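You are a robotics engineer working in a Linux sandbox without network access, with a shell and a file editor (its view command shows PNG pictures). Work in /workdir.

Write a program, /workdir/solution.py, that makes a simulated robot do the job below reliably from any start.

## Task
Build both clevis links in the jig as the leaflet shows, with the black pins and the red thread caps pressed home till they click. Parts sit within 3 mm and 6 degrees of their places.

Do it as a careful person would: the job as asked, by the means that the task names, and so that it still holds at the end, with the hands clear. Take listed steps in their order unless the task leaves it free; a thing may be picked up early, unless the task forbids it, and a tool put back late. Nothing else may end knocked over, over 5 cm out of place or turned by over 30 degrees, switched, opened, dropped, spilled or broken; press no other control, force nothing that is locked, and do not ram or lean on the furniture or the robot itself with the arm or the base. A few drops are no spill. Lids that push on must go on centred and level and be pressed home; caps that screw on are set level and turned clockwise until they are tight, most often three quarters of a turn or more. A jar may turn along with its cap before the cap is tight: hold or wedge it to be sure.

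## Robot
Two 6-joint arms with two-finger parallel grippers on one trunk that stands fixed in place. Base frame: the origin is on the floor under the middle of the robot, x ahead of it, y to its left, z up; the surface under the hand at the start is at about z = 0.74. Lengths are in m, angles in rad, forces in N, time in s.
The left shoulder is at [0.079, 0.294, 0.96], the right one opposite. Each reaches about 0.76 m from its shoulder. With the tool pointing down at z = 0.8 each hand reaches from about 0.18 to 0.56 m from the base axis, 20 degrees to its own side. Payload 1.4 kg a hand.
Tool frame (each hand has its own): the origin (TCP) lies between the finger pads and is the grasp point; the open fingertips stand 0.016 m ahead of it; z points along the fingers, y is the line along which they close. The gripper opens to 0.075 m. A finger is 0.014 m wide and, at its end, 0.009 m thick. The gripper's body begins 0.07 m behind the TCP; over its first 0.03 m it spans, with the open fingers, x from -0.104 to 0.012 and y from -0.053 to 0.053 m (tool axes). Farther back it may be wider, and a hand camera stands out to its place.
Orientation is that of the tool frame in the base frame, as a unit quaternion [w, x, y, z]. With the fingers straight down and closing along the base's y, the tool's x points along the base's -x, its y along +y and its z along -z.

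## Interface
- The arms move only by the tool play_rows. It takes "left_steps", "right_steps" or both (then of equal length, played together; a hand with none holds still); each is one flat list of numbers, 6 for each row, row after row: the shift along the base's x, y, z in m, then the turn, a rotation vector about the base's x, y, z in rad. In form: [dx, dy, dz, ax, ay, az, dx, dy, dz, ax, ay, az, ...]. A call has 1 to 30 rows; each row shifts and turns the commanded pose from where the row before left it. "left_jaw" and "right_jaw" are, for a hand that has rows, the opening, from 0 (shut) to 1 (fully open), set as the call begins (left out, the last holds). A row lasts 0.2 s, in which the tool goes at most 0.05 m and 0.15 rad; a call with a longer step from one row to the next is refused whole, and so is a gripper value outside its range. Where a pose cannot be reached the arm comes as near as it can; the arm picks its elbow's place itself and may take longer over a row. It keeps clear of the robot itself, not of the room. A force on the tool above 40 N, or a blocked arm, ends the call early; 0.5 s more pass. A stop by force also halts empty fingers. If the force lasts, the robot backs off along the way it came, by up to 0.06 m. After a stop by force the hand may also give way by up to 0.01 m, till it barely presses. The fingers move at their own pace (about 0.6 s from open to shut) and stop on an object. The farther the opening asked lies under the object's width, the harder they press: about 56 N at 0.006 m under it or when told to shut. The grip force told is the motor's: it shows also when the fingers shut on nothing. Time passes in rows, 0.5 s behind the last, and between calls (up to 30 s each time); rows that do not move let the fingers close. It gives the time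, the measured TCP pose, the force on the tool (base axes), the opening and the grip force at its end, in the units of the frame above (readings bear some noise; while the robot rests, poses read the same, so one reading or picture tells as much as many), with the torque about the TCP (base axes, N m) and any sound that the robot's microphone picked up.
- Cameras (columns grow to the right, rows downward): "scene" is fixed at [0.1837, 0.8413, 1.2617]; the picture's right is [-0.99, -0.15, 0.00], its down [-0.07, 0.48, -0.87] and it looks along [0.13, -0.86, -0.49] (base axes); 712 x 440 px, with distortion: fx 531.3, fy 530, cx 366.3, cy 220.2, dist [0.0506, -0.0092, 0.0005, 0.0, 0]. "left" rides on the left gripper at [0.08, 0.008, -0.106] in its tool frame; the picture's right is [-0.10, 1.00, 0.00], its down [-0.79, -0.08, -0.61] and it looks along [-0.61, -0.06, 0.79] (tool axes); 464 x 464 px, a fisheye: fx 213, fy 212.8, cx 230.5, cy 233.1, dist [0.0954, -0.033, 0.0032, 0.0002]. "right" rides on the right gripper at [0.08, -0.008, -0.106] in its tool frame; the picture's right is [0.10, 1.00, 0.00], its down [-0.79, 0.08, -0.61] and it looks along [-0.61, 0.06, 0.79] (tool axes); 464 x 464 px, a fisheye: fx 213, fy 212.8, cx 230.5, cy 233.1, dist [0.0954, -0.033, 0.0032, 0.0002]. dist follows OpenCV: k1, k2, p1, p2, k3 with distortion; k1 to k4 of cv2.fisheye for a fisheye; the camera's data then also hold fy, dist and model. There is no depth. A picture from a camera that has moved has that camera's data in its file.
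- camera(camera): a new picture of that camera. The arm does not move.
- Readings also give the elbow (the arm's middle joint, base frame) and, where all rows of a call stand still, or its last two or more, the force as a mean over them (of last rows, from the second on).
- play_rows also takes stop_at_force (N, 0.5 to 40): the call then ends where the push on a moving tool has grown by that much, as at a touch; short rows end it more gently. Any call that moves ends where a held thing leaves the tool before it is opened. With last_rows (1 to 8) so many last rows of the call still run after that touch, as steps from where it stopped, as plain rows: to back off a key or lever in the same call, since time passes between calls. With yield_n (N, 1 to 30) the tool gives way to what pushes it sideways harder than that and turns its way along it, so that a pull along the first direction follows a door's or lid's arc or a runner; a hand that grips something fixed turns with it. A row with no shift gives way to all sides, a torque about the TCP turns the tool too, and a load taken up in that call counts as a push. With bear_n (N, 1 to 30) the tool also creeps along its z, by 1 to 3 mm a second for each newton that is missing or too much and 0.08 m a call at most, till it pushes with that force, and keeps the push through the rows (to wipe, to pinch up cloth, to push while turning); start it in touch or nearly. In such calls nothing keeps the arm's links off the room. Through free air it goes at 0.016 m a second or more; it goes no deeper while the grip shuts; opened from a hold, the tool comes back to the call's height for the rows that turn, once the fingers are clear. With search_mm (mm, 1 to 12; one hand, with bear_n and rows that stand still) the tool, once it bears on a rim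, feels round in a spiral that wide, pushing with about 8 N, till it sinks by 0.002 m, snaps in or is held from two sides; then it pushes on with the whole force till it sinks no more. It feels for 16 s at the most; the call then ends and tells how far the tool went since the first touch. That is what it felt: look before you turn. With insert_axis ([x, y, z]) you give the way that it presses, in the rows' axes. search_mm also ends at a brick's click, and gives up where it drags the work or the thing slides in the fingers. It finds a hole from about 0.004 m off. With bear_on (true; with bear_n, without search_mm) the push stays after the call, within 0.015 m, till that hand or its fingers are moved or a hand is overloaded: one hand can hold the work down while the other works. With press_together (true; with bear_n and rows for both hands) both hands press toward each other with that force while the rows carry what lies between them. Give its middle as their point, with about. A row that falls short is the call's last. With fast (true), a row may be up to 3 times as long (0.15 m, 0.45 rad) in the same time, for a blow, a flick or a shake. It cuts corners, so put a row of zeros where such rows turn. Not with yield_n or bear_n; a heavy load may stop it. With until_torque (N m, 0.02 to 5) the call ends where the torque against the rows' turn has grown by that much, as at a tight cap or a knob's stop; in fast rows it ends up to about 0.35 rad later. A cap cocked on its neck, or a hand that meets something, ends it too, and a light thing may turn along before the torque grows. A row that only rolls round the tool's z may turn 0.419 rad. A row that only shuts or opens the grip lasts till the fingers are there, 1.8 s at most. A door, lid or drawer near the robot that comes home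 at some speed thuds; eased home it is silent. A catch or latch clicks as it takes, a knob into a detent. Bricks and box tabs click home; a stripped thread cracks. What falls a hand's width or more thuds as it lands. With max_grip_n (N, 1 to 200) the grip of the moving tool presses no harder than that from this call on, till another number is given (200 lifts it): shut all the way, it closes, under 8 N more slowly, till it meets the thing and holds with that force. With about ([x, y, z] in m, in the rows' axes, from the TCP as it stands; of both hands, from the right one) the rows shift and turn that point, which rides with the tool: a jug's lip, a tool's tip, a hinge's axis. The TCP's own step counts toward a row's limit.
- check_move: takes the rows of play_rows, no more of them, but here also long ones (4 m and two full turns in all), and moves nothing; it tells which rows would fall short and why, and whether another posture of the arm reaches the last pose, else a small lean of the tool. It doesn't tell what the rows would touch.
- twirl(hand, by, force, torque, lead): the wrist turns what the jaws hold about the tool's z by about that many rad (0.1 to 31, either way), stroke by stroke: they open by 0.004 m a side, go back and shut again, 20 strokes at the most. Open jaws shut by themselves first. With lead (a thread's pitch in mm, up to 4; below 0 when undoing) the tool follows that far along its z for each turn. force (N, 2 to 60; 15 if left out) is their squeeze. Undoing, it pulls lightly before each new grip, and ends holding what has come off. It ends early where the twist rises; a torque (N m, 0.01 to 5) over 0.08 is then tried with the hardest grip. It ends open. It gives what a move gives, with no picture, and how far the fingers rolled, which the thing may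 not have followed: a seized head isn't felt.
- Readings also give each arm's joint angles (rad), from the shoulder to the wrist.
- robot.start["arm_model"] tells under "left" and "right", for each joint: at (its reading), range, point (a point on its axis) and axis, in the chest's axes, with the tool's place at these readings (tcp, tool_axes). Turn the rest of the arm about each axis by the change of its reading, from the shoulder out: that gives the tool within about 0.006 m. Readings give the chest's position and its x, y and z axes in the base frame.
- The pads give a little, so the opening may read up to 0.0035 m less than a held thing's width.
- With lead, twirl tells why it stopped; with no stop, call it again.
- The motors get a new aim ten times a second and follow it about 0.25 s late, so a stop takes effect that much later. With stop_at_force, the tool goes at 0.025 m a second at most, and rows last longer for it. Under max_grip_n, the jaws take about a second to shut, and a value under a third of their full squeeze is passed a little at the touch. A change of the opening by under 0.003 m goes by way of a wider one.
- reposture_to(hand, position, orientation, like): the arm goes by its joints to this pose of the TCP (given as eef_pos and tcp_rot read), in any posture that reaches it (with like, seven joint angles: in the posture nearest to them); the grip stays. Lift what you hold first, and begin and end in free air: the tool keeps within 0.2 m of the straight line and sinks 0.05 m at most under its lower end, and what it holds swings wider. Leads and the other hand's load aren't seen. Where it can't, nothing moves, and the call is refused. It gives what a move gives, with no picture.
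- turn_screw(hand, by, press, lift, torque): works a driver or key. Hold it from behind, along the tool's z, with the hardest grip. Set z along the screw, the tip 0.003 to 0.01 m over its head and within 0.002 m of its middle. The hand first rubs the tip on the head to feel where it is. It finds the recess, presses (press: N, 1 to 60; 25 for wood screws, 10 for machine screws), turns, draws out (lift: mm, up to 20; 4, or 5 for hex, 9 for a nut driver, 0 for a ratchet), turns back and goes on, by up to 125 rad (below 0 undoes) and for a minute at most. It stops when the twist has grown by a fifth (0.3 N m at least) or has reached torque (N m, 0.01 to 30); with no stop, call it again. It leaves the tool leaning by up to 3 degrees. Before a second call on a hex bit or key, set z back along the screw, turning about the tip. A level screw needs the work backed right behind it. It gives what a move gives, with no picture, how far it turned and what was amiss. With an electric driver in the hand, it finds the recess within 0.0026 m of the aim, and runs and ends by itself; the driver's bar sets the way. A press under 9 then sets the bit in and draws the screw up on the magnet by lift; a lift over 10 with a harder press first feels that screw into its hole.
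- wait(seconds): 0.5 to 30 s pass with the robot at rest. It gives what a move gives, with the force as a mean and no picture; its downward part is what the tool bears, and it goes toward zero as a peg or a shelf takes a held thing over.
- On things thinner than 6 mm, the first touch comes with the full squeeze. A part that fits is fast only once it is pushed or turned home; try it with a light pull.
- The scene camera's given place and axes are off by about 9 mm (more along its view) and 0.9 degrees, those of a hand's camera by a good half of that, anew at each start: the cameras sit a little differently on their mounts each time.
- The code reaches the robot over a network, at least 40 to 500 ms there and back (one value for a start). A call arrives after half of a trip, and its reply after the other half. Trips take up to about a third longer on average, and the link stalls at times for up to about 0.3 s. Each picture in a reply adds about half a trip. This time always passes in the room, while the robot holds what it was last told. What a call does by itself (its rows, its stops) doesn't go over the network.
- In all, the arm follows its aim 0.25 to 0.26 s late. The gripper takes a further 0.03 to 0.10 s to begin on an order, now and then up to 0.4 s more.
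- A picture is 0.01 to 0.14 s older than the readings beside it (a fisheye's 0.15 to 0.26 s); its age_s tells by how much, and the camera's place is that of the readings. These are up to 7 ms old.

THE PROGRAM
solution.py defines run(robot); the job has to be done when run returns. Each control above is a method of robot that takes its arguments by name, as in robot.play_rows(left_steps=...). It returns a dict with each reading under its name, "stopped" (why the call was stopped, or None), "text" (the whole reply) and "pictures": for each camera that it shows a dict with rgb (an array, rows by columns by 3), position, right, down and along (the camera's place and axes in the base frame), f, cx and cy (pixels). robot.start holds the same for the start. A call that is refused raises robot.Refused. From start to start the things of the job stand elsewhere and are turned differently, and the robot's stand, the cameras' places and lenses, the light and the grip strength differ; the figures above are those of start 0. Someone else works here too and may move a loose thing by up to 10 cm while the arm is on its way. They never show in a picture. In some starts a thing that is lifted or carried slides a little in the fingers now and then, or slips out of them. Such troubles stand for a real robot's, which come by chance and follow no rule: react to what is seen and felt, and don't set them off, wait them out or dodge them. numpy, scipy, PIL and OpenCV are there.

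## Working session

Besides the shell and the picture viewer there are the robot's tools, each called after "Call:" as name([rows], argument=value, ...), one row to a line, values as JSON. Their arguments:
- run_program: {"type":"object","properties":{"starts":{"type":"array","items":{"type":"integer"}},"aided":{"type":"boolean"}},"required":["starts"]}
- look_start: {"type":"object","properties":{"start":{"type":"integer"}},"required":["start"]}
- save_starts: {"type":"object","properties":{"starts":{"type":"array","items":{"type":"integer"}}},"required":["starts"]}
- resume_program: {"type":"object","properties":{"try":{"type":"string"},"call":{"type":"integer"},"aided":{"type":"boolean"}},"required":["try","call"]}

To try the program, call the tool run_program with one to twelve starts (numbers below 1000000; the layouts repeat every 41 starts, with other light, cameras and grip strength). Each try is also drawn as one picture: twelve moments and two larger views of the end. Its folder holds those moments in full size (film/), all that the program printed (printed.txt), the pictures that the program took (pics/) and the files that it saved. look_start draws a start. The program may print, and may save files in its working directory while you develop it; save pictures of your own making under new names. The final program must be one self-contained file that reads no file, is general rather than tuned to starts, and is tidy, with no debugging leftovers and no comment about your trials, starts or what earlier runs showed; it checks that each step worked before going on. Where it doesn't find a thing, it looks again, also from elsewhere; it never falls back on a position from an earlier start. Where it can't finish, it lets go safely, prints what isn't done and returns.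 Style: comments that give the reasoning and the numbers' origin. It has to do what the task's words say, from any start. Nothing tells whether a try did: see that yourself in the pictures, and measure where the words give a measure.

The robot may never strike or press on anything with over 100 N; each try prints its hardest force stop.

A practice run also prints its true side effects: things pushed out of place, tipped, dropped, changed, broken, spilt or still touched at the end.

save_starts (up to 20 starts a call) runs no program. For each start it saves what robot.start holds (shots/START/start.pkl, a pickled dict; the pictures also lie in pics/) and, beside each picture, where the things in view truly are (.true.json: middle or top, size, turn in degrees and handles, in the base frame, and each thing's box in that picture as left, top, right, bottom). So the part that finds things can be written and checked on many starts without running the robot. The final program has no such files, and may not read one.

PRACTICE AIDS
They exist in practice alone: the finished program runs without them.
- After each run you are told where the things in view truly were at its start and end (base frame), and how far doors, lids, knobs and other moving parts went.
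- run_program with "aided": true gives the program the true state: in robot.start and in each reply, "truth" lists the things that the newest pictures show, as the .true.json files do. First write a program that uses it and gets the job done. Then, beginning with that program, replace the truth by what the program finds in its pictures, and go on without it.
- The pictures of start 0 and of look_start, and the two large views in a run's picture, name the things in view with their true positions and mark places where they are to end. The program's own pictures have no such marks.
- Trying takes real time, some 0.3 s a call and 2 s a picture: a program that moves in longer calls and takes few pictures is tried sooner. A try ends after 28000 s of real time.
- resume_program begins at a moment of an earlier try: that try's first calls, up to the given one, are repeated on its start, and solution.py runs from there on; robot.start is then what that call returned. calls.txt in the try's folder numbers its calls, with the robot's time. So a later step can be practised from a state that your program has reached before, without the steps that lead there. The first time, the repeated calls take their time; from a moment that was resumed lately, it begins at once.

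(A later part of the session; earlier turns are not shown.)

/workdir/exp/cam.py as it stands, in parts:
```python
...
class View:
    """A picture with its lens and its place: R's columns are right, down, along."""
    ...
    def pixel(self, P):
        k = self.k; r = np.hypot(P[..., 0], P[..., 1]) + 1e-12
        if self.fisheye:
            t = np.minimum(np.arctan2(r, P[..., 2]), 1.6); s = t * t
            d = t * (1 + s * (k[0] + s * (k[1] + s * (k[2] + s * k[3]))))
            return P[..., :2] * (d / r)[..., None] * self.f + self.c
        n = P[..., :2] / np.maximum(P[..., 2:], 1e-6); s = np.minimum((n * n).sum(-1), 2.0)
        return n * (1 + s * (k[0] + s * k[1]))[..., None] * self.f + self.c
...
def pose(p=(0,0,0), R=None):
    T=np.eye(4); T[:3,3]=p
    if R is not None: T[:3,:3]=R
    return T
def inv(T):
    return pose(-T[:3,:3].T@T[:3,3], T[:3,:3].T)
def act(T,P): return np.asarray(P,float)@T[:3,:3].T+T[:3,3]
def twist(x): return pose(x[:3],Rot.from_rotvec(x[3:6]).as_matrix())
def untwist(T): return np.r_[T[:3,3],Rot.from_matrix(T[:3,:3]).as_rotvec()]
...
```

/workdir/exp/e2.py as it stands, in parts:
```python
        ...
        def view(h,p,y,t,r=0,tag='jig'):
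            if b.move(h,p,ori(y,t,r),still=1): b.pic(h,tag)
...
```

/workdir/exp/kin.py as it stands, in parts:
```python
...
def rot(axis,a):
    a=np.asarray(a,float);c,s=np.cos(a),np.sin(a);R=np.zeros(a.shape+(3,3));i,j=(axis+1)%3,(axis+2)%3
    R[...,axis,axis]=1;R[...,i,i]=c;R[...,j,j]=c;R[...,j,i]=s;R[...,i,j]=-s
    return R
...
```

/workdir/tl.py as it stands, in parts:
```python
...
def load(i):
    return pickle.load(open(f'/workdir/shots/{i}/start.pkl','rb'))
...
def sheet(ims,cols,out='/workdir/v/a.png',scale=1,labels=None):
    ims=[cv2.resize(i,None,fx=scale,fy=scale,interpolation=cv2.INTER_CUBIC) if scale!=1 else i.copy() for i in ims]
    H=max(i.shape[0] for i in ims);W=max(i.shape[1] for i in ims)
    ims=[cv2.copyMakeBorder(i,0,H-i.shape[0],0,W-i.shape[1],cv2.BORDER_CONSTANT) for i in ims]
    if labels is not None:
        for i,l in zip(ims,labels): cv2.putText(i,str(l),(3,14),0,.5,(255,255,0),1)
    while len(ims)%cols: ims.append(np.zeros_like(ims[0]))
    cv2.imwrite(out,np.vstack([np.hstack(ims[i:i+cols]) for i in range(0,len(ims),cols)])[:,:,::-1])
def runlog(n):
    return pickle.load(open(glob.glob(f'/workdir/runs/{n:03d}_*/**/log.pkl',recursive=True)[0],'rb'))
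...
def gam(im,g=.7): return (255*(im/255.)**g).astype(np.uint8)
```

View /workdir/v/a.png

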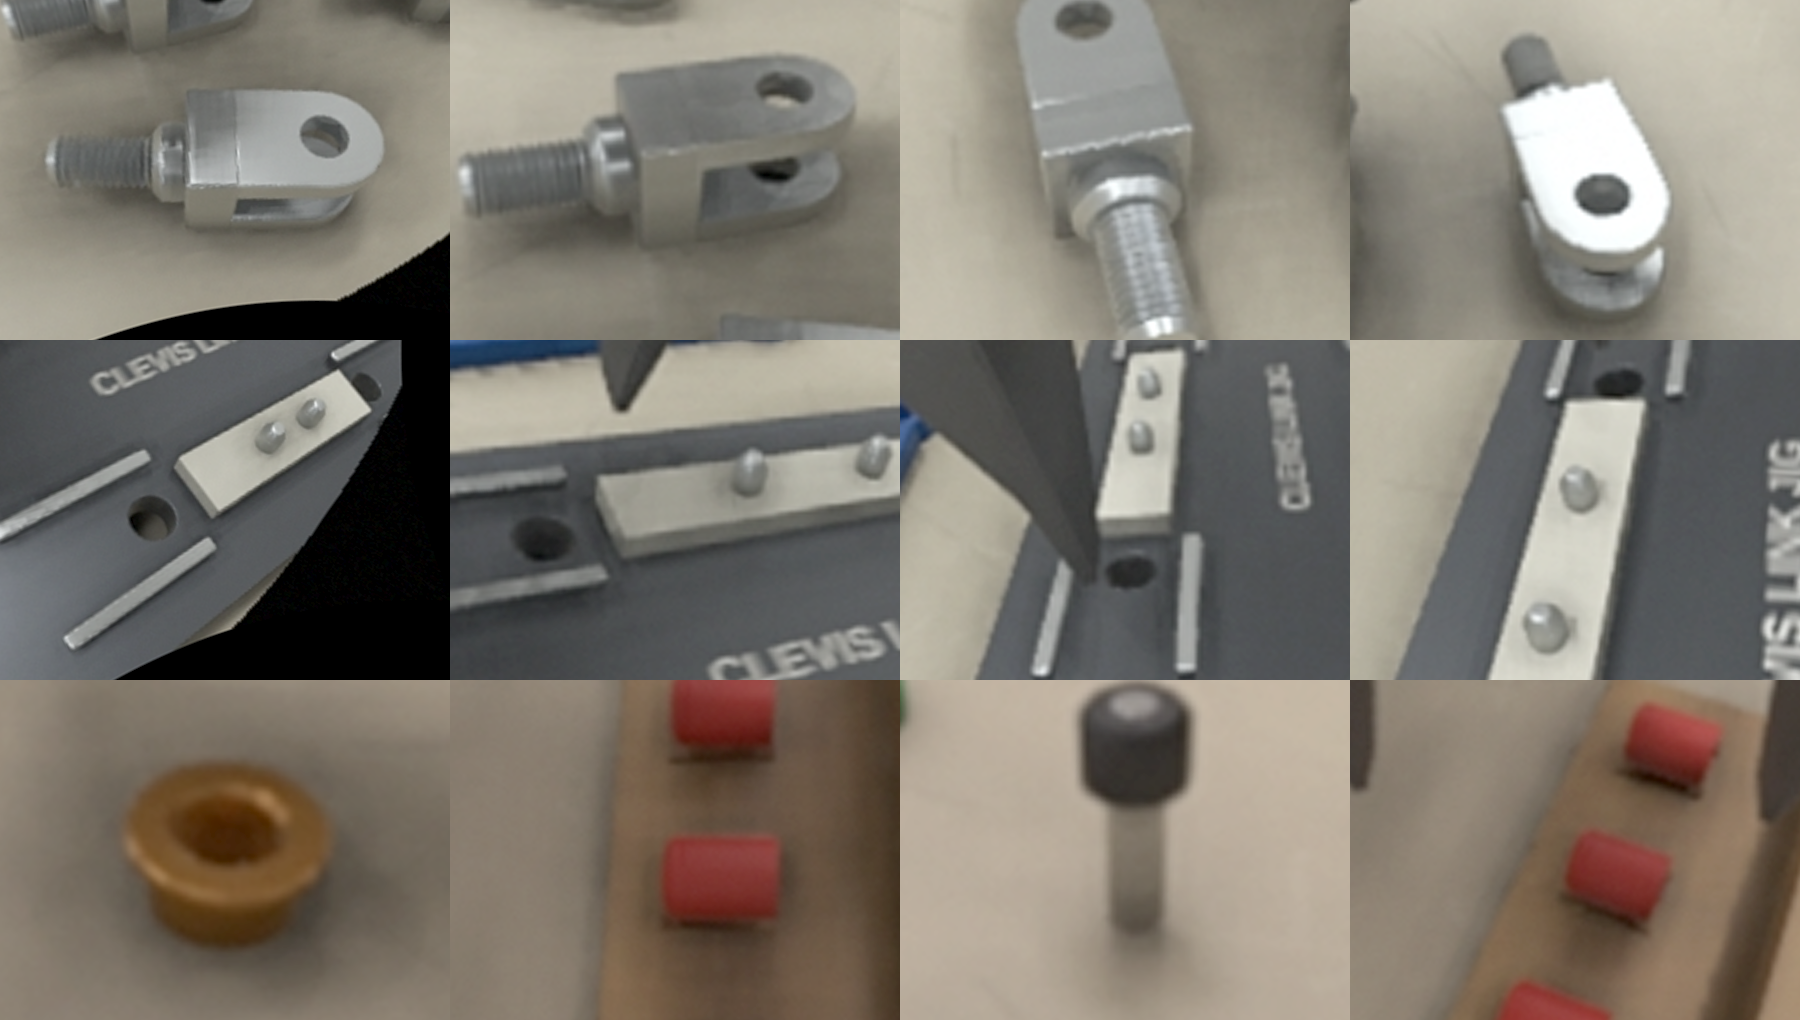

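```bash
cd /workdir && cat > exp/shape.py <<'EOF'
from scipy.spatial import ConvexHull
MM = 0.001
def unit(v):
    v = np.asarray(v, float)
    return v / (np.linalg.norm(v, axis=-1, keepdims=True) + 1e-12)
def box(x, y, z):
    return np.array([(a, b, c) for a in x for b in y for c in z], float)
def lathe(profile, axis=2, at=(0, 0, 0), n=24):
    a = (np.arange(n) + .5) * 2 * np.pi / n
    pts = np.concatenate([np.c_[r * np.cos(a), r * np.sin(a), np.full(n, h)] for r, h in profile])
    return np.roll(pts, axis - 2, axis=1) + at
class Shape:
    """Convex pieces (given in mm) and the points on their edges that a camera may see."""
    def __init__(self):
        self.planes, self.clouds, self.rows = [], [], []
    def piece(self, pts, tone=0, crease=None, gap=1.5):
        pts = np.asarray(pts, float) * MM
        hull = ConvexHull(pts)
        self.planes.append(np.unique(hull.equations.round(7), axis=0)); self.clouds.append(pts[hull.vertices])
        if tone is None: return self
        for f, (tri, others) in enumerate(zip(hull.simplices, hull.neighbors)):
            for k, g in enumerate(others):
                n1, n2 = hull.equations[f, :3], hull.equations[g, :3]
                if g < f or n1 @ n2 > .9999: continue
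                a, b = pts[np.delete(tri, k)]
                if np.cross(n1, n2) @ (b - a) < 0: a, b = b, a
                top = crease is not None and max(n1[2], n2[2]) > .99 and n1 @ n2 < .85
                self._line(a, b, n1, n2, tone, (crease if top else np.nan) , gap, len(self.planes) - 1)
        return self
    def _line(self, a, b, n1, n2, tone, crease, gap, owner):
        length = np.linalg.norm(b - a); m = max(1, round(length / (gap * MM)))
        for s in (np.arange(m) + .5) / m:
            self.rows.append(np.r_[a + s * (b - a), (b - a) / length, n1, n2, tone, crease, length / m, owner])
    def ring(self, at, r, tone, axis=2, up=1, n=20):
        pts = lathe([(r / np.cos(np.pi / n), 0)], axis, at, n)[::up] * MM; nrm = np.eye(3)[axis] * up
        for a, b in zip(pts, np.roll(pts, -1, 0)):
            self._line(a, b, nrm, -nrm * 0, tone, np.nan, 9, -1)
        return self
    def hides(self, eye, P, grow=0.0, owner=None):
        """Which of the points P lie behind or inside a piece, seen from eye."""
        out = np.zeros(len(P), bool)
        for i, E in enumerate(self.planes):
            s0 = E[:, :3] @ eye + E[:, 3] - grow; ds = (P - eye) @ E[:, :3].T
            t = -s0 / np.where(np.abs(ds) < 1e-12, 1e-12, ds)
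            enter = np.where(ds < 0, t, 0).max(1); leave = np.where(ds >= 0, t, 1).min(1)
            hit = enter < np.minimum(leave, 1)
            out |= hit if owner is None else hit & (owner != i)
        return out
    def edges(self, eye):
        """Points, directions, tones and lengths of the edges seen from eye; the piece lies to the left."""
        if isinstance(self.rows, list): self.rows = np.array(self.rows)
        E = self.rows; d = eye - E[:, :3]
        f1 = (E[:, 6:9] * d).sum(1) > 0; f2 = (E[:, 9:12] * d).sum(1) > 0
        crease = f1 & f2 & ~np.isnan(E[:, 13])
        keep = (f1 != f2) | crease
        sign = np.where(crease, np.where(E[:, 8] > E[:, 11], 1, -1), np.where(f1, 1, -1))[keep]
        tone = np.where(crease, E[:, 13], E[:, 12])[keep]; E = E[keep]
        seen = ~self.hides(eye, E[:, :3] + unit(eye - E[:, :3]) * .3 * MM, 0.0, E[:, 15])
        return E[seen, :3], (E[:, 3:6] * sign[:, None])[seen], tone[seen], E[seen, 14]
def project_edges(view, T, shape):
    """T: the shape's pose in the camera."""
    P, D, tone, L = shape.edges(inv(T)[:3, 3])
    uv = view.pixel(act(T, P)); t = (view.pixel(act(T, P + D * 1e-4)) - uv) / 1e-4
    px = np.linalg.norm(t, axis=1); t = t / (px[:, None] + 1e-9)
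    n = np.c_[t[:, 1], -t[:, 0]]   # towards the piece
    ok = (np.linalg.norm(uv - view.c, axis=1) < 245) & (uv > 6).all(1) & (uv < 457).all(1) if view.fisheye else (uv>4).all(1)&(uv<np.array(view.rgb.shape[1::-1])-5).all(1)
    return P[ok], uv[ok], n[ok], tone[ok], (L * px)[ok]
STEP = 0.5
def slopes(img, uv, n, reach):
    """The picture's slope along n at steps of half a pixel to both sides of each point."""
    d = np.arange(-reach - 1, reach + 1.01, STEP); t = np.c_[-n[:, 1], n[:, 0]]
    prof = 0
    for s in (-.7, 0, .7):
        m = (uv[:, None] + d[None, :, None] * n[:, None] + s * t[:, None]).astype(np.float32)
        prof = prof + cv2.remap(img, m[..., 0], m[..., 1], cv2.INTER_CUBIC, borderMode=cv2.BORDER_REPLICATE) / 3
    return d[2:-2], (prof[:, 3:-1] - prof[:, 1:-3]) * .5 + (prof[:, 4:] - prof[:, :-4]) * .25
def peaks(g):
    mid = g[:, 1:-1]; a, b = g[:, :-2], g[:, 2:]
    top = (mid >= a) & (mid > b)
    return np.where(top, mid, 0), np.where(top, .5 * (a - b) / np.minimum(a + b - 2 * mid, -1e-9), 0) * STEP
EOF
cat >> tl.py <<'EOF'
exec(open('/workdir/exp/shape.py').read())
def overlay(v,items,scale=3,crop=None,g=.7):
    im=cv2.resize(gam(v.rgb,g),None,fx=scale,fy=scale,interpolation=cv2.INTER_CUBIC)
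    for uv,col in items:
        for p in uv: cv2.circle(im,tuple(np.round(((p+.5)*scale-.5)*16).astype(int)),14,col,-1,cv2.LINE_AA,4)
    if crop is not None: 
        x,y,w,h=[int(c*scale) for c in crop]; im=im[max(y,0):y+h,max(x,0):x+w]
    return im
def gray(v): return v.rgb.astype(np.float32).mean(2)
EOF
cat > exp/bajig.py <<'EOF'
import sys; sys.path.insert(0,'/workdir')
from tl import *
from scipy.optimize import least_squares
from scipy.spatial import cKDTree
def jig(p):
    s=Shape()
    s.piece(box([-p['W'],p['W']],[-p['L'],p['L']],[-p['t'],0]),-1,gap=5)
    for x,half,peg in ((p['xb'],p['hb'],p['pb']),(p['xg'],p['hg'],p['pg'])):
        e=half-p['se']
        s.piece(box([x-p['sw'],x+p['sw']],[-e,e],[0,p['sh']]),1,gap=2)
        for sy in (-1,1):
            s.piece(lathe([(p['pr'],p['sh']),(p['pr'],p['ph1']),(p['pr2'],p['ph2'])],2,(x,sy*peg,0),12),-1)
            s.ring((x,sy*half,0),p['hr'],0,n=12)
            for sx in (-1,1):
                s.piece(box([x+sx*p['r0'],x+sx*p['r1']],[sy*(half+p['ra']),sy*(half+p['rb'])],[0,p['rh']]),1,gap=2)
    return s
p0=dict(W=71.5,L=138,t=10,xb=41,xg=-41,hb=60.5,hg=48.5,pb=16,pg=9,se=14,sw=10,sh=7,pr=3,ph1=12,pr2=1,ph2=15,hr=6,r0=13.5,r1=16.5,ra=-7,rb=36,rh=3)
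def match(v,T,shape,reach,thr=3,img=None):
    P,uv,n,tone,L=project_edges(v,T,shape)
    d,g=slopes(gray(v) if img is None else img,uv,n,reach)
    g=np.where(tone[:,None]==0,np.abs(g),g*tone[:,None])
    h,off=peaks(g); off=off+d[1:-1]
    k=(np.sqrt(np.maximum(h,0))*np.exp(-.5*(off/(reach*.6))**2)).argmax(1); i=np.arange(len(k))
    ok=(h[i,k]>thr)&(L>.3)
    return P[ok],(uv+n*off[i,k][:,None])[ok],n[ok],np.minimum(L[ok],2)/2,tone[ok]
def fitpose(v,T,shape,reaches=(10,6,4,3,2,2)):
    for r in reaches:
        P,m,n,w,_=match(v,T,shape,r)
        f=lambda x:((v.pixel(act(T@twist(x*.001*np.array([1,1,1,10,10,10])),P))-m)*n).sum(1)*np.sqrt(w)
        s=least_squares(f,np.zeros(6),loss='cauchy',f_scale=r*.2); T=T@twist(s.x*.001*np.array([1,1,1,10,10,10]))
    return T,np.median(np.abs(s.fun)),len(P)
if __name__=='__main__':
    L=runlog(6);D=[d for d in L if 'pic' in d and 'jig' in d['tag']]
    V=[View(d['pic']) for d in D]
    TJ=pose([.347,.0,.75],rot(2,np.radians(-1.5)))
    S=jig(p0);Ts=[]
    for v in V:
        best=None
        for dx in (-.008,0,.008):
          for dy in (-.008,0,.008):
            T,e,n=fitpose(v,inv(v.T)@pose([dx,dy,0])@TJ,S,(6,4,2))
            if best is None or n/(e+.3)>best[0]: best=(n/(e+.3),T)
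        T,e,n=fitpose(v,best[1],S,(4,3,2,2));Ts.append(T);x=untwist(v.T@T);print(x[:3]*1000,np.degrees(x[3:]),round(e,2),n)
    pickle.dump(Ts,open('/workdir/exp/Ts.pkl','wb'))
    sheet([overlay(V[i],[(project_edges(V[i],Ts[i],S)[1],(255,0,0))],2,(0,0,464,300)) for i in (1,4,8,16)],2)
EOF
time python3 exp/bajig.py
```

```text
[348.67  -1.57 745.58] [ 0.22  0.15 -1.33] 0.31 831
[347.57  -0.86 749.75] [ 0.91  1.38 -1.1 ] 0.46 802
[344.65  -3.22 749.61] [ 0.54 -0.13 -1.62] 0.41 786
[348.64  -3.43 753.46] [ 0.73  1.06 -0.56] 0.52 649
[349.91  -1.09 752.79] [ 0.61  1.16 -0.48] 0.36 518
[349.7   -6.93 753.86] [ 0.23 -0.23 -0.68] 0.37 599
[345.67  -8.23 753.39] [ 0.63 -0.92 -1.21] 0.33 758
[345.77  -5.98 752.11] [ 0.92 -0.83 -0.75] 0.36 761
[346.99 -10.56 753.43] [-0.53 -0.19 -1.38] 0.4 560
[344.03  -7.85 755.27] [ 0.65 -2.63 -1.21] 0.31 814
[348.24  -6.09 749.2 ] [ 0.67  0.   -1.14] 0.39 676
[346.54   1.64 749.64] [ 0.49  1.06 -0.84] 0.46 666
[352.84  -4.17 751.25] [ 0.13 -0.42 -0.51] 0.4 711
[349.37  -1.22 746.12] [ 0.24  0.24 -1.11] 0.32 810
[342.69   7.74 747.26] [ 2.56  0.53 -1.05] 0.35 827
[343.04   3.54 747.18] [ 2.37 -0.32 -1.23] 0.49 734
[344.73   4.27 747.8 ] [ 2.48 -0.05 -1.01] 0.49 735
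[346.82   8.81 746.61] [ 3.26 -0.83 -1.14] 0.41 600
[348.    11.62 746.71] [ 3.67 -0.83 -1.63] 0.39 484
[346.82  10.7  746.41] [ 2.78 -1.68 -1.22] 0.43 641
[350.64   9.82 750.3 ] [ 3.42 -0.47 -0.85] 0.42 632
[339.72   7.91 749.55] [ 2.34 -0.04 -1.26] 0.46 734
real	0m23.774s
user	0m23.204s
sys	0m0.537s
```

View /workdir/v/a.png

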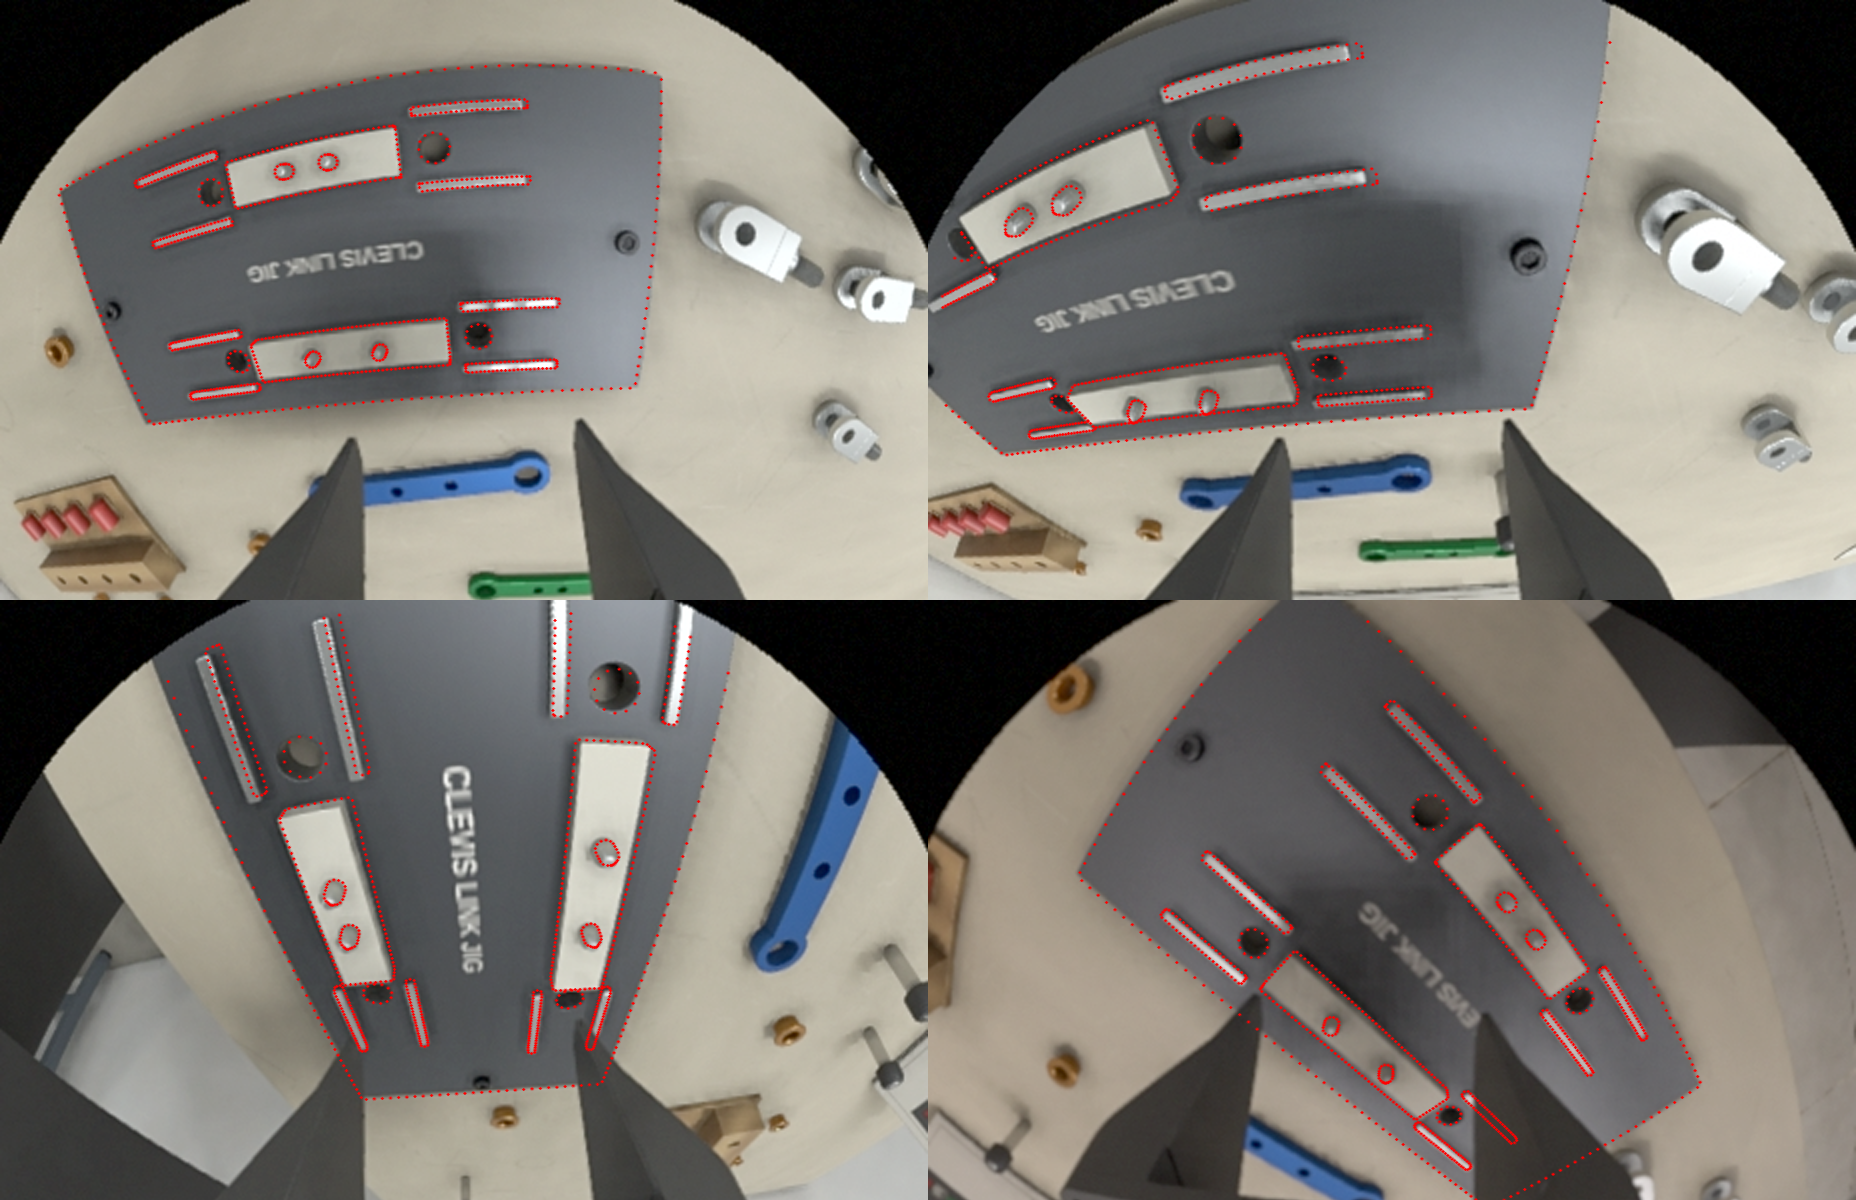

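```bash
cd /workdir && cat > exp/ba.py <<'EOF'
import sys; sys.path.insert(0,'/workdir'); sys.path.insert(0,'/workdir/exp')
from bajig import *
import copy
def derivs(fn,p,free):
    S=fn(p); R=np.array(S.rows); out=[]
    key=lambda R:np.c_[R[:,:3],np.abs(R[:,3:6])*1e-3,R[:,15]*1e-3]
    for k in free:
        q=dict(p); q[k]+=.002; R2=np.array(fn(q).rows)
        d,i=cKDTree(key(R2)).query(key(R)); dd=(R2[i,:3]-R[:,:3])/.002
        dd[np.linalg.norm(dd,axis=1)>3e-3]=0; out.append(dd)
    return S,cKDTree(R[:,:3]),np.stack(out,-1)
def ba(fn,p,free,V,Ts,cams,intr=(0,1,2,3),iters=4,reach=2,imgs=None,bias=True,thr=3):
    nc=max(cams)+1; K=np.zeros((nc,6)); V0=V
    for it in range(iters):
        S,tree,dP=derivs(fn,p,free); V=[copy.copy(v) for v in V0]
        for v,c in zip(V,cams): v.f=v.f+K[c,0]; v.c=v.c+K[c,1:3]; v.k=v.k+np.r_[K[c,3]*.01,K[c,4]*.01,0,0]
        N=len(free)+nc*6+6*len(V); H=np.eye(N)*1e-3; g=np.zeros(N); rs=[]
        for j,(v,T,c) in enumerate(zip(V,Ts,cams)):
            P,m,n,w,tone=match(v,T,S,reach,thr,None if imgs is None else imgs[j]); 
            f=lambda v,T,P:((v.pixel(act(T,P))-m)*n).sum(1)
            r=f(v,T,P); J=np.zeros((len(r),N)); idx=tree.query(P)[1]
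            for a in range(len(free)): J[:,a]=(f(v,T,P+dP[idx,:,a]*.01)-r)/.01
            o=len(free)+c*6
            for a in intr:
                u=copy.copy(v); e=np.eye(5)[a]*.01; u.f=u.f+e[0];u.c=u.c+e[1:3];u.k=u.k+np.r_[e[3]*.01,e[4]*.01,0,0]; J[:,o+a]=(f(u,T,P)-r)/.01
            if bias: J[:,o+5]=tone
            o=len(free)+nc*6+6*j
            for a in range(6): J[:,o+a]=(f(v,T@twist(np.eye(6)[a]*1e-5),P)-r)/.01
            r=r+K[c,5]*tone
            w=w/(1+(r/.4)**2); H+=J.T@(J*w[:,None]); g+=J.T@(w*r); rs.append(r)
        x=-np.linalg.solve(H,g); sd=np.sqrt(np.diag(np.linalg.inv(H)))*.3
        p=dict(p)
        for a,k in enumerate(free): p[k]+=x[a]
        K+=x[len(free):len(free)+nc*6].reshape(nc,6)
        Ts=[T@twist(x[len(free)+nc*6+6*j:][:6]*1e-3) for j,T in enumerate(Ts)]
    print('med',np.median(np.abs(np.concatenate(rs))).round(3),'K',K.round(2).tolist())
    print({k:round(float(p[k]),2) for k in p})
    return p,Ts
if __name__=='__main__':
    L=runlog(6);D=[d for d in L if 'pic' in d and 'jig' in d['tag']]
    V=[View(d['pic']) for d in D]; cams=[int(d['cam']=='right') for d in D]
    Ts=pickle.load(open('/workdir/exp/Ts.pkl','rb'))
    p=dict(p0); free=[k for k in p if k not in('hb',)]
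    p,Ts=ba(jig,p,free,V,Ts,cams,intr=(),iters=6,reach=4)
    p,Ts=ba(jig,p,free,V,Ts,cams,intr=(),iters=8)
    p,Ts=ba(jig,p,free,V,Ts,cams,iters=10)
    pickle.dump((p,Ts),open('/workdir/exp/Ts2.pkl','wb'))
    for v,T in zip(V,Ts): x=untwist(v.T@T);print(x[:3]*1000,np.degrees(x[3:]))
EOF
time python3 exp/ba.py
```

```text
med 0.286 K [[0.0, 0.0, 0.0, 0.0, 0.0, -0.11], [0.0, 0.0, 0.0, 0.0, 0.0, -0.11]]
{'W': 70.41, 'L': 138.89, 't': 14.51, 'xb': 40.95, 'xg': -40.46, 'hb': 60.5, 'hg': 48.44, 'pb': 16.21, 'pg': 9.11, 'se': 13.54, 'sw': 8.78, 'sh': 5.58, 'pr': 3.85, 'ph1': 10.91, 'pr2': 2.77, 'ph2': 13.24, 'hr': 6.02, 'r0': 13.41, 'r1': 16.31, 'ra': -7.09, 'rb': 34.14, 'rh': 3.0}
med 0.245 K [[0.0, 0.0, 0.0, 0.0, 0.0, -0.02], [0.0, 0.0, 0.0, 0.0, 0.0, -0.02]]
{'W': 70.22, 'L': 138.86, 't': 14.04, 'xb': 40.77, 'xg': -40.44, 'hb': 60.5, 'hg': 48.43, 'pb': 16.19, 'pg': 9.1, 'se': 13.46, 'sw': 8.91, 'sh': 5.79, 'pr': 3.77, 'ph1': 11.11, 'pr2': 2.8, 'ph2': 13.36, 'hr': 6.03, 'r0': 13.29, 'r1': 16.32, 'ra': -7.32, 'rb': 34.08, 'rh': 3.37}
med 0.206 K [[-0.48, -1.0, -2.0, -0.46, 0.0, 0.04], [-0.36, -0.19, -2.45, -0.26, 0.0, 0.02]]
{'W': 70.36, 'L': 139.02, 't': 13.01, 'xb': 40.6, 'xg': -40.43, 'hb': 60.5, 'hg': 48.4, 'pb': 16.16, 'pg': 9.09, 'se': 13.51, 'sw': 8.96, 'sh': 6.19, 'pr': 3.72, 'ph1': 11.31, 'pr2': 2.94, 'ph2': 13.44, 'hr': 6.1, 'r0': 13.2, 'r1': 16.33, 'ra': -7.44, 'rb': 33.99, 'rh': 3.86}
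[349.38   1.06 750.75] [ 1.12 -0.24 -0.98]
[348.24  -0.34 751.97] [ 0.95 -0.48 -1.03]
[346.06  -2.1  752.45] [ 0.86 -0.36 -1.48]
[349.21  -2.92 754.15] [ 0.57 -0.72 -0.74]
[350.04  -1.29 753.3 ] [ 0.74 -0.54 -0.28]
[349.25  -6.52 756.32] [ 0.47 -0.84 -0.22]
[346.52  -9.36 755.68] [ 0.56 -1.29 -1.06]
[346.61  -8.62 754.28] [ 0.63 -0.94 -0.62]
[346.57  -9.91 757.14] [ 0.17 -1.2  -0.49]
[344.3   -9.59 756.97] [ 0.24 -1.56 -1.05]
[349.21  -5.45 753.29] [ 0.74 -0.58 -0.84]
[346.17   2.61 750.95] [ 0.64 -0.2  -0.82]
[350.44  -1.55 755.63] [ 0.64 -0.7  -0.14]
[349.9    1.16 750.68] [ 0.98 -0.15 -0.79]
[344.63   8.03 749.19] [ 2.82 -1.66 -0.99]
[344.05   3.75 748.58] [ 2.53 -1.77 -1.22]
[345.06   5.5  749.6 ] [ 2.95 -1.4  -1.05]
[346.4   10.11 748.95] [ 3.1  -0.63 -1.1 ]
[348.44  11.33 749.74] [ 3.44 -0.52 -1.11]
[346.55  13.94 750.78] [ 2.94 -1.55 -1.11]
[349.4    8.98 753.85] [ 3.52 -1.18 -0.96]
[340.59   6.86 751.25] [ 2.29 -1.45 -1.15]
real	0m51.228s
user	1m2.927s
sys	0m0.324s
```

```bash
cd /workdir && cat > exp/t1.py <<'EOF'
from ba import *
L=runlog(6);D=[d for d in L if 'pic' in d and 'jig' in d['tag']]
V=[View(d['pic']) for d in D]; cams=[int(d['cam']=='right') for d in D]
p,Ts=pickle.load(open('/workdir/exp/Ts2.pkl','rb'))
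K=np.array([[-0.48, -1.0, -2.0, -0.46, 0.0, 0.04], [-0.36, -0.19, -2.45, -0.26, 0.0, 0.02]])
for v,c in zip(V,cams): v.f=v.f+K[c,0]; v.c=v.c+K[c,1:3]; v.k=v.k+np.r_[K[c,3]*.01,K[c,4]*.01,0,0]
S=jig(p);ims=[]
for i in (1,4,7,17):
    v=V[i];P,m,n,w,t=match(v,Ts[i],S,2);uv=v.pixel(act(Ts[i],P));r=((m-uv)*n).sum(1)
    im=overlay(v,[],2,(0,0,464,300))
    for a,b in zip(uv,uv+n*r[:,None]*10): cv2.line(im,tuple((a*2+.5).astype(int)),tuple((b*2+.5).astype(int)),(255,0,0))
    ims.append(im)
sheet(ims,2)
EOF
python3 exp/t1.py
```

```text
(no output)
```

View /workdir/v/a.png

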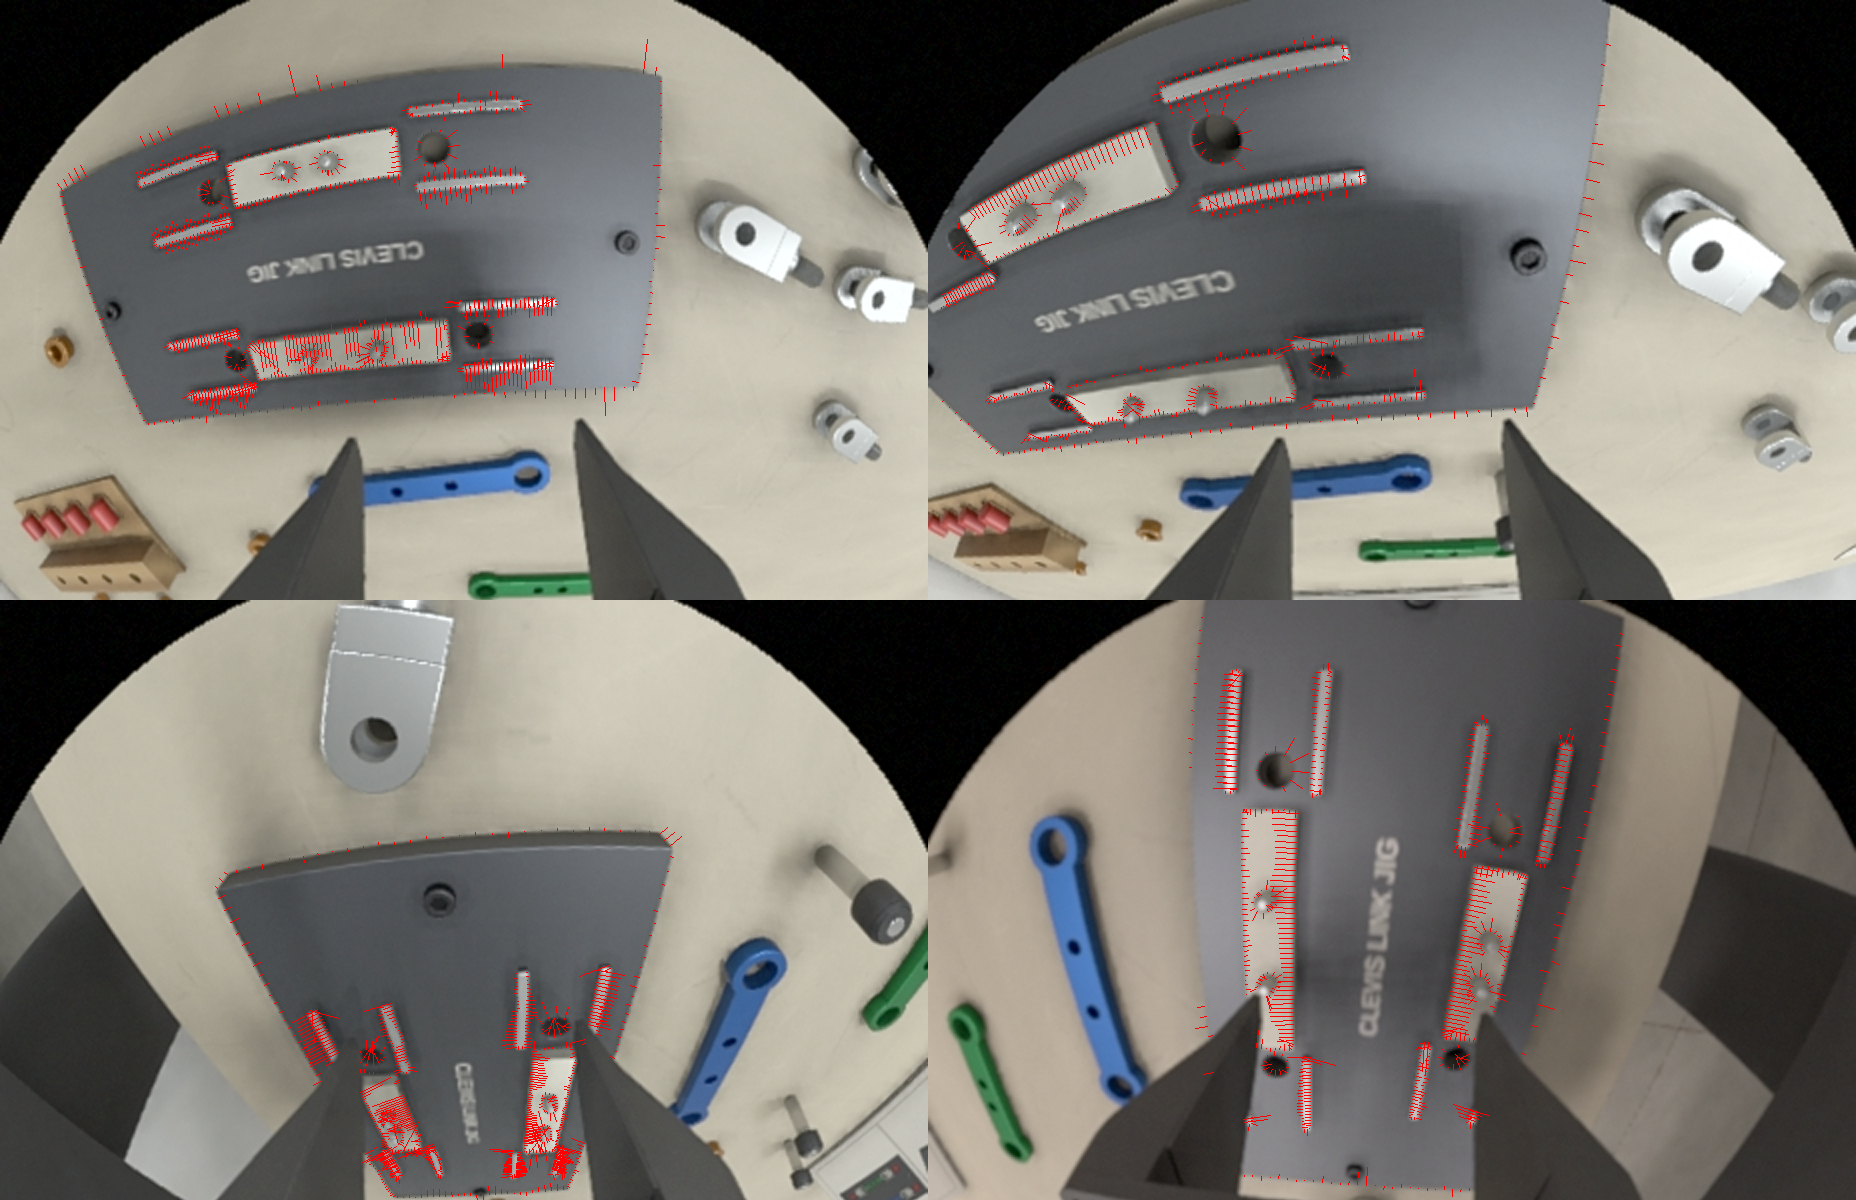

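```bash
cd /workdir && python3 - <<'EOF'
s=open('exp/shape.py').read()
s=s.replace("def piece(self, pts, tone=0, crease=None, gap=1.5):","def piece(self, pts, tone=0, crease=None, gap=1.5, sides=True):")
s=s.replace("                self._line(a, b, n1, n2, tone, (crease","                if top or sides: self._line(a, b, n1, n2, tone, (crease")
open('exp/shape.py','w').write(s)
s=open('exp/bajig.py').read()
s=s.replace("[0,p['sh']]),1,gap=2)","[0,p['sh']]),1,1,2,False)").replace("[0,p['rh']]),1,gap=2)","[0,p['rh']]),1,1,2,False)")
s=s.replace("box([x+sx*p['r0'],x+sx*p['r1']],[sy*(half+p['ra']),sy*(half+p['rb'])],[0,p['rh']])","box([x+sx*p['r0'],x+sx*p['r1']],[sy*(half+p['ra']),sy*(half+p['rb'])],[0,p['rh']])")
open('exp/bajig.py','w').write(s)
EOF
cat > exp/t2.py <<'EOF'
from ba import *
L=runlog(6);D=[d for d in L if 'pic' in d and 'jig' in d['tag']]
V=[View(d['pic']) for d in D]; cams=[int(d['cam']=='right') for d in D]
p,Ts=pickle.load(open('/workdir/exp/Ts2.pkl','rb'))
p.update(t=11,sh=7,sw=9,rh=3)
free=[k for k in p if k not in('hb',)]
S=jig(p)
Ts=[fitpose(v,T,S,(8,6,4,3,2))[0] for v,T in zip(V,Ts)]
p,Ts=ba(jig,p,free,V,Ts,cams,intr=(),iters=8,reach=4)
p,Ts=ba(jig,p,free,V,Ts,cams,intr=(),iters=10)
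pickle.dump((p,Ts),open('/workdir/exp/Ts3.pkl','wb'))
ba(jig,p,free,V,Ts,cams,iters=10)
S=jig(p);ims=[]
for v,T in zip(V,Ts): x=untwist(v.T@T);print(x[:3]*1000,np.degrees(x[3:]),fitpose(v,T,S,(2,))[1:])
for i in (1,4,7,17):
    v=V[i];P,m,n,w,t=match(v,Ts[i],S,2);uv=v.pixel(act(Ts[i],P));r=((m-uv)*n).sum(1)
    im=overlay(v,[],2,(0,0,464,300))
    for a,b in zip(uv,uv+n*r[:,None]*10): cv2.line(im,tuple((a*2+.5).astype(int)),tuple((b*2+.5).astype(int)),(255,0,0))
    ims.append(im)
sheet(ims,2,scale=.8)
EOF
time python3 exp/t2.py
```

```text
med 0.141 K [[0.0, 0.0, 0.0, 0.0, 0.0, -0.2], [0.0, 0.0, 0.0, 0.0, 0.0, -0.24]]
{'W': 70.89, 'L': 139.41, 't': 11.04, 'xb': 40.39, 'xg': -40.3, 'hb': 60.5, 'hg': 48.41, 'pb': 16.14, 'pg': 9.07, 'se': 13.58, 'sw': 8.97, 'sh': 6.65, 'pr': 3.8, 'ph1': 12.81, 'pr2': 2.79, 'ph2': 14.47, 'hr': 6.16, 'r0': 13.0, 'r1': 16.45, 'ra': -7.74, 'rb': 33.99, 'rh': 3.99}
med 0.137 K [[0.0, 0.0, 0.0, 0.0, 0.0, -0.2], [0.0, 0.0, 0.0, 0.0, 0.0, -0.24]]
{'W': 70.83, 'L': 139.37, 't': 11.27, 'xb': 40.35, 'xg': -40.32, 'hb': 60.5, 'hg': 48.41, 'pb': 16.13, 'pg': 9.07, 'se': 13.59, 'sw': 8.96, 'sh': 6.6, 'pr': 3.8, 'ph1': 12.8, 'pr2': 1.85, 'ph2': 15.58, 'hr': 6.16, 'r0': 13.0, 'r1': 16.44, 'ra': -7.75, 'rb': 33.98, 'rh': 3.94}
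med 0.134 K [[-0.04, -0.86, -0.78, -0.27, 0.0, -0.2], [-0.18, -0.35, -0.79, -0.23, 0.0, -0.23]]
{'W': 70.87, 'L': 139.48, 't': 11.34, 'xb': 40.38, 'xg': -40.33, 'hb': 60.5, 'hg': 48.42, 'pb': 16.13, 'pg': 9.07, 'se': 13.58, 'sw': 8.97, 'sh': 6.57, 'pr': 3.8, 'ph1': 12.76, 'pr2': 1.83, 'ph2': 15.57, 'hr': 6.16, 'r0': 13.01, 'r1': 16.46, 'ra': -7.76, 'rb': 34.01, 'rh': 3.93}
[347.23   0.14 748.19] [ 0.89 -0.24 -1.14] (np.float64(0.13642070248588323), 837)
[346.98  -0.94 749.93] [ 0.8  -0.34 -1.15] (np.float64(0.19381569002137888), 840)
[344.4   -2.31 750.55] [ 0.85 -0.06 -1.61] (np.float64(0.22739379271518378), 786)
[348.31  -3.68 752.02] [ 0.57 -0.5  -0.85] (np.float64(0.20689249416704097), 774)
[349.42  -1.76 751.53] [ 0.81 -0.43 -0.32] (np.float64(0.21428719402096558), 706)
[348.22  -6.67 754.4 ] [ 0.58 -0.63 -0.52] (np.float64(0.17428396244219418), 775)
[345.84  -8.37 753.4 ] [ 0.85 -0.98 -1.22] (np.float64(0.23839857011843268), 796)
[345.81  -7.75 751.56] [ 1.02 -0.71 -0.81] (np.float64(0.21921049802582143), 795)
[346.15  -9.29 755.43] [ 0.53 -0.94 -0.72] (np.float64(0.2417496902131235), 758)
[344.83  -8.13 754.83] [ 0.45 -1.16 -1.15] (np.float64(0.23630457801261645), 841)
[347.57  -4.73 750.6 ] [ 1.04 -0.51 -1.04] (np.float64(0.17345283841288456), 710)
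[345.82   1.36 749.25] [ 0.53 -0.47 -0.88] (np.float64(0.18054428833728223), 756)
[349.89  -2.31 753.25] [ 0.61 -0.49 -0.3 ] (np.float64(0.16987629410357546), 824)
[347.89   0.36 748.46] [ 0.88 -0.15 -0.93] (np.float64(0.13928650635262385), 838)
[342.06   7.63 746.75] [ 2.66 -1.45 -1.06] (np.float64(0.2027976779351383), 787)
[342.46   3.48 746.76] [ 2.46 -1.52 -1.27] (np.float64(0.2588837363648974), 780)
[344.17   4.24 747.72] [ 2.72 -1.23 -1.01] (np.float64(0.19263908264533106), 776)
[346.79   8.6  746.94] [ 2.92 -0.55 -1.08] (np.float64(0.21680454531313598), 668)
[348.84  10.47 748.09] [ 3.06 -0.41 -1.08] (np.float64(0.19140475089281156), 616)
[347.91  14.79 747.29] [ 2.79 -0.51 -1.15] (np.float64(0.28814752190444265), 803)
[348.73   8.23 751.54] [ 3.2  -1.01 -0.91] (np.float64(0.2034585632943417), 788)
[338.95   7.69 749.22] [ 2.42 -1.29 -1.31] (np.float64(0.2639930796942589), 786)
real	0m51.353s
user	1m4.249s
sys	0m0.379s
```

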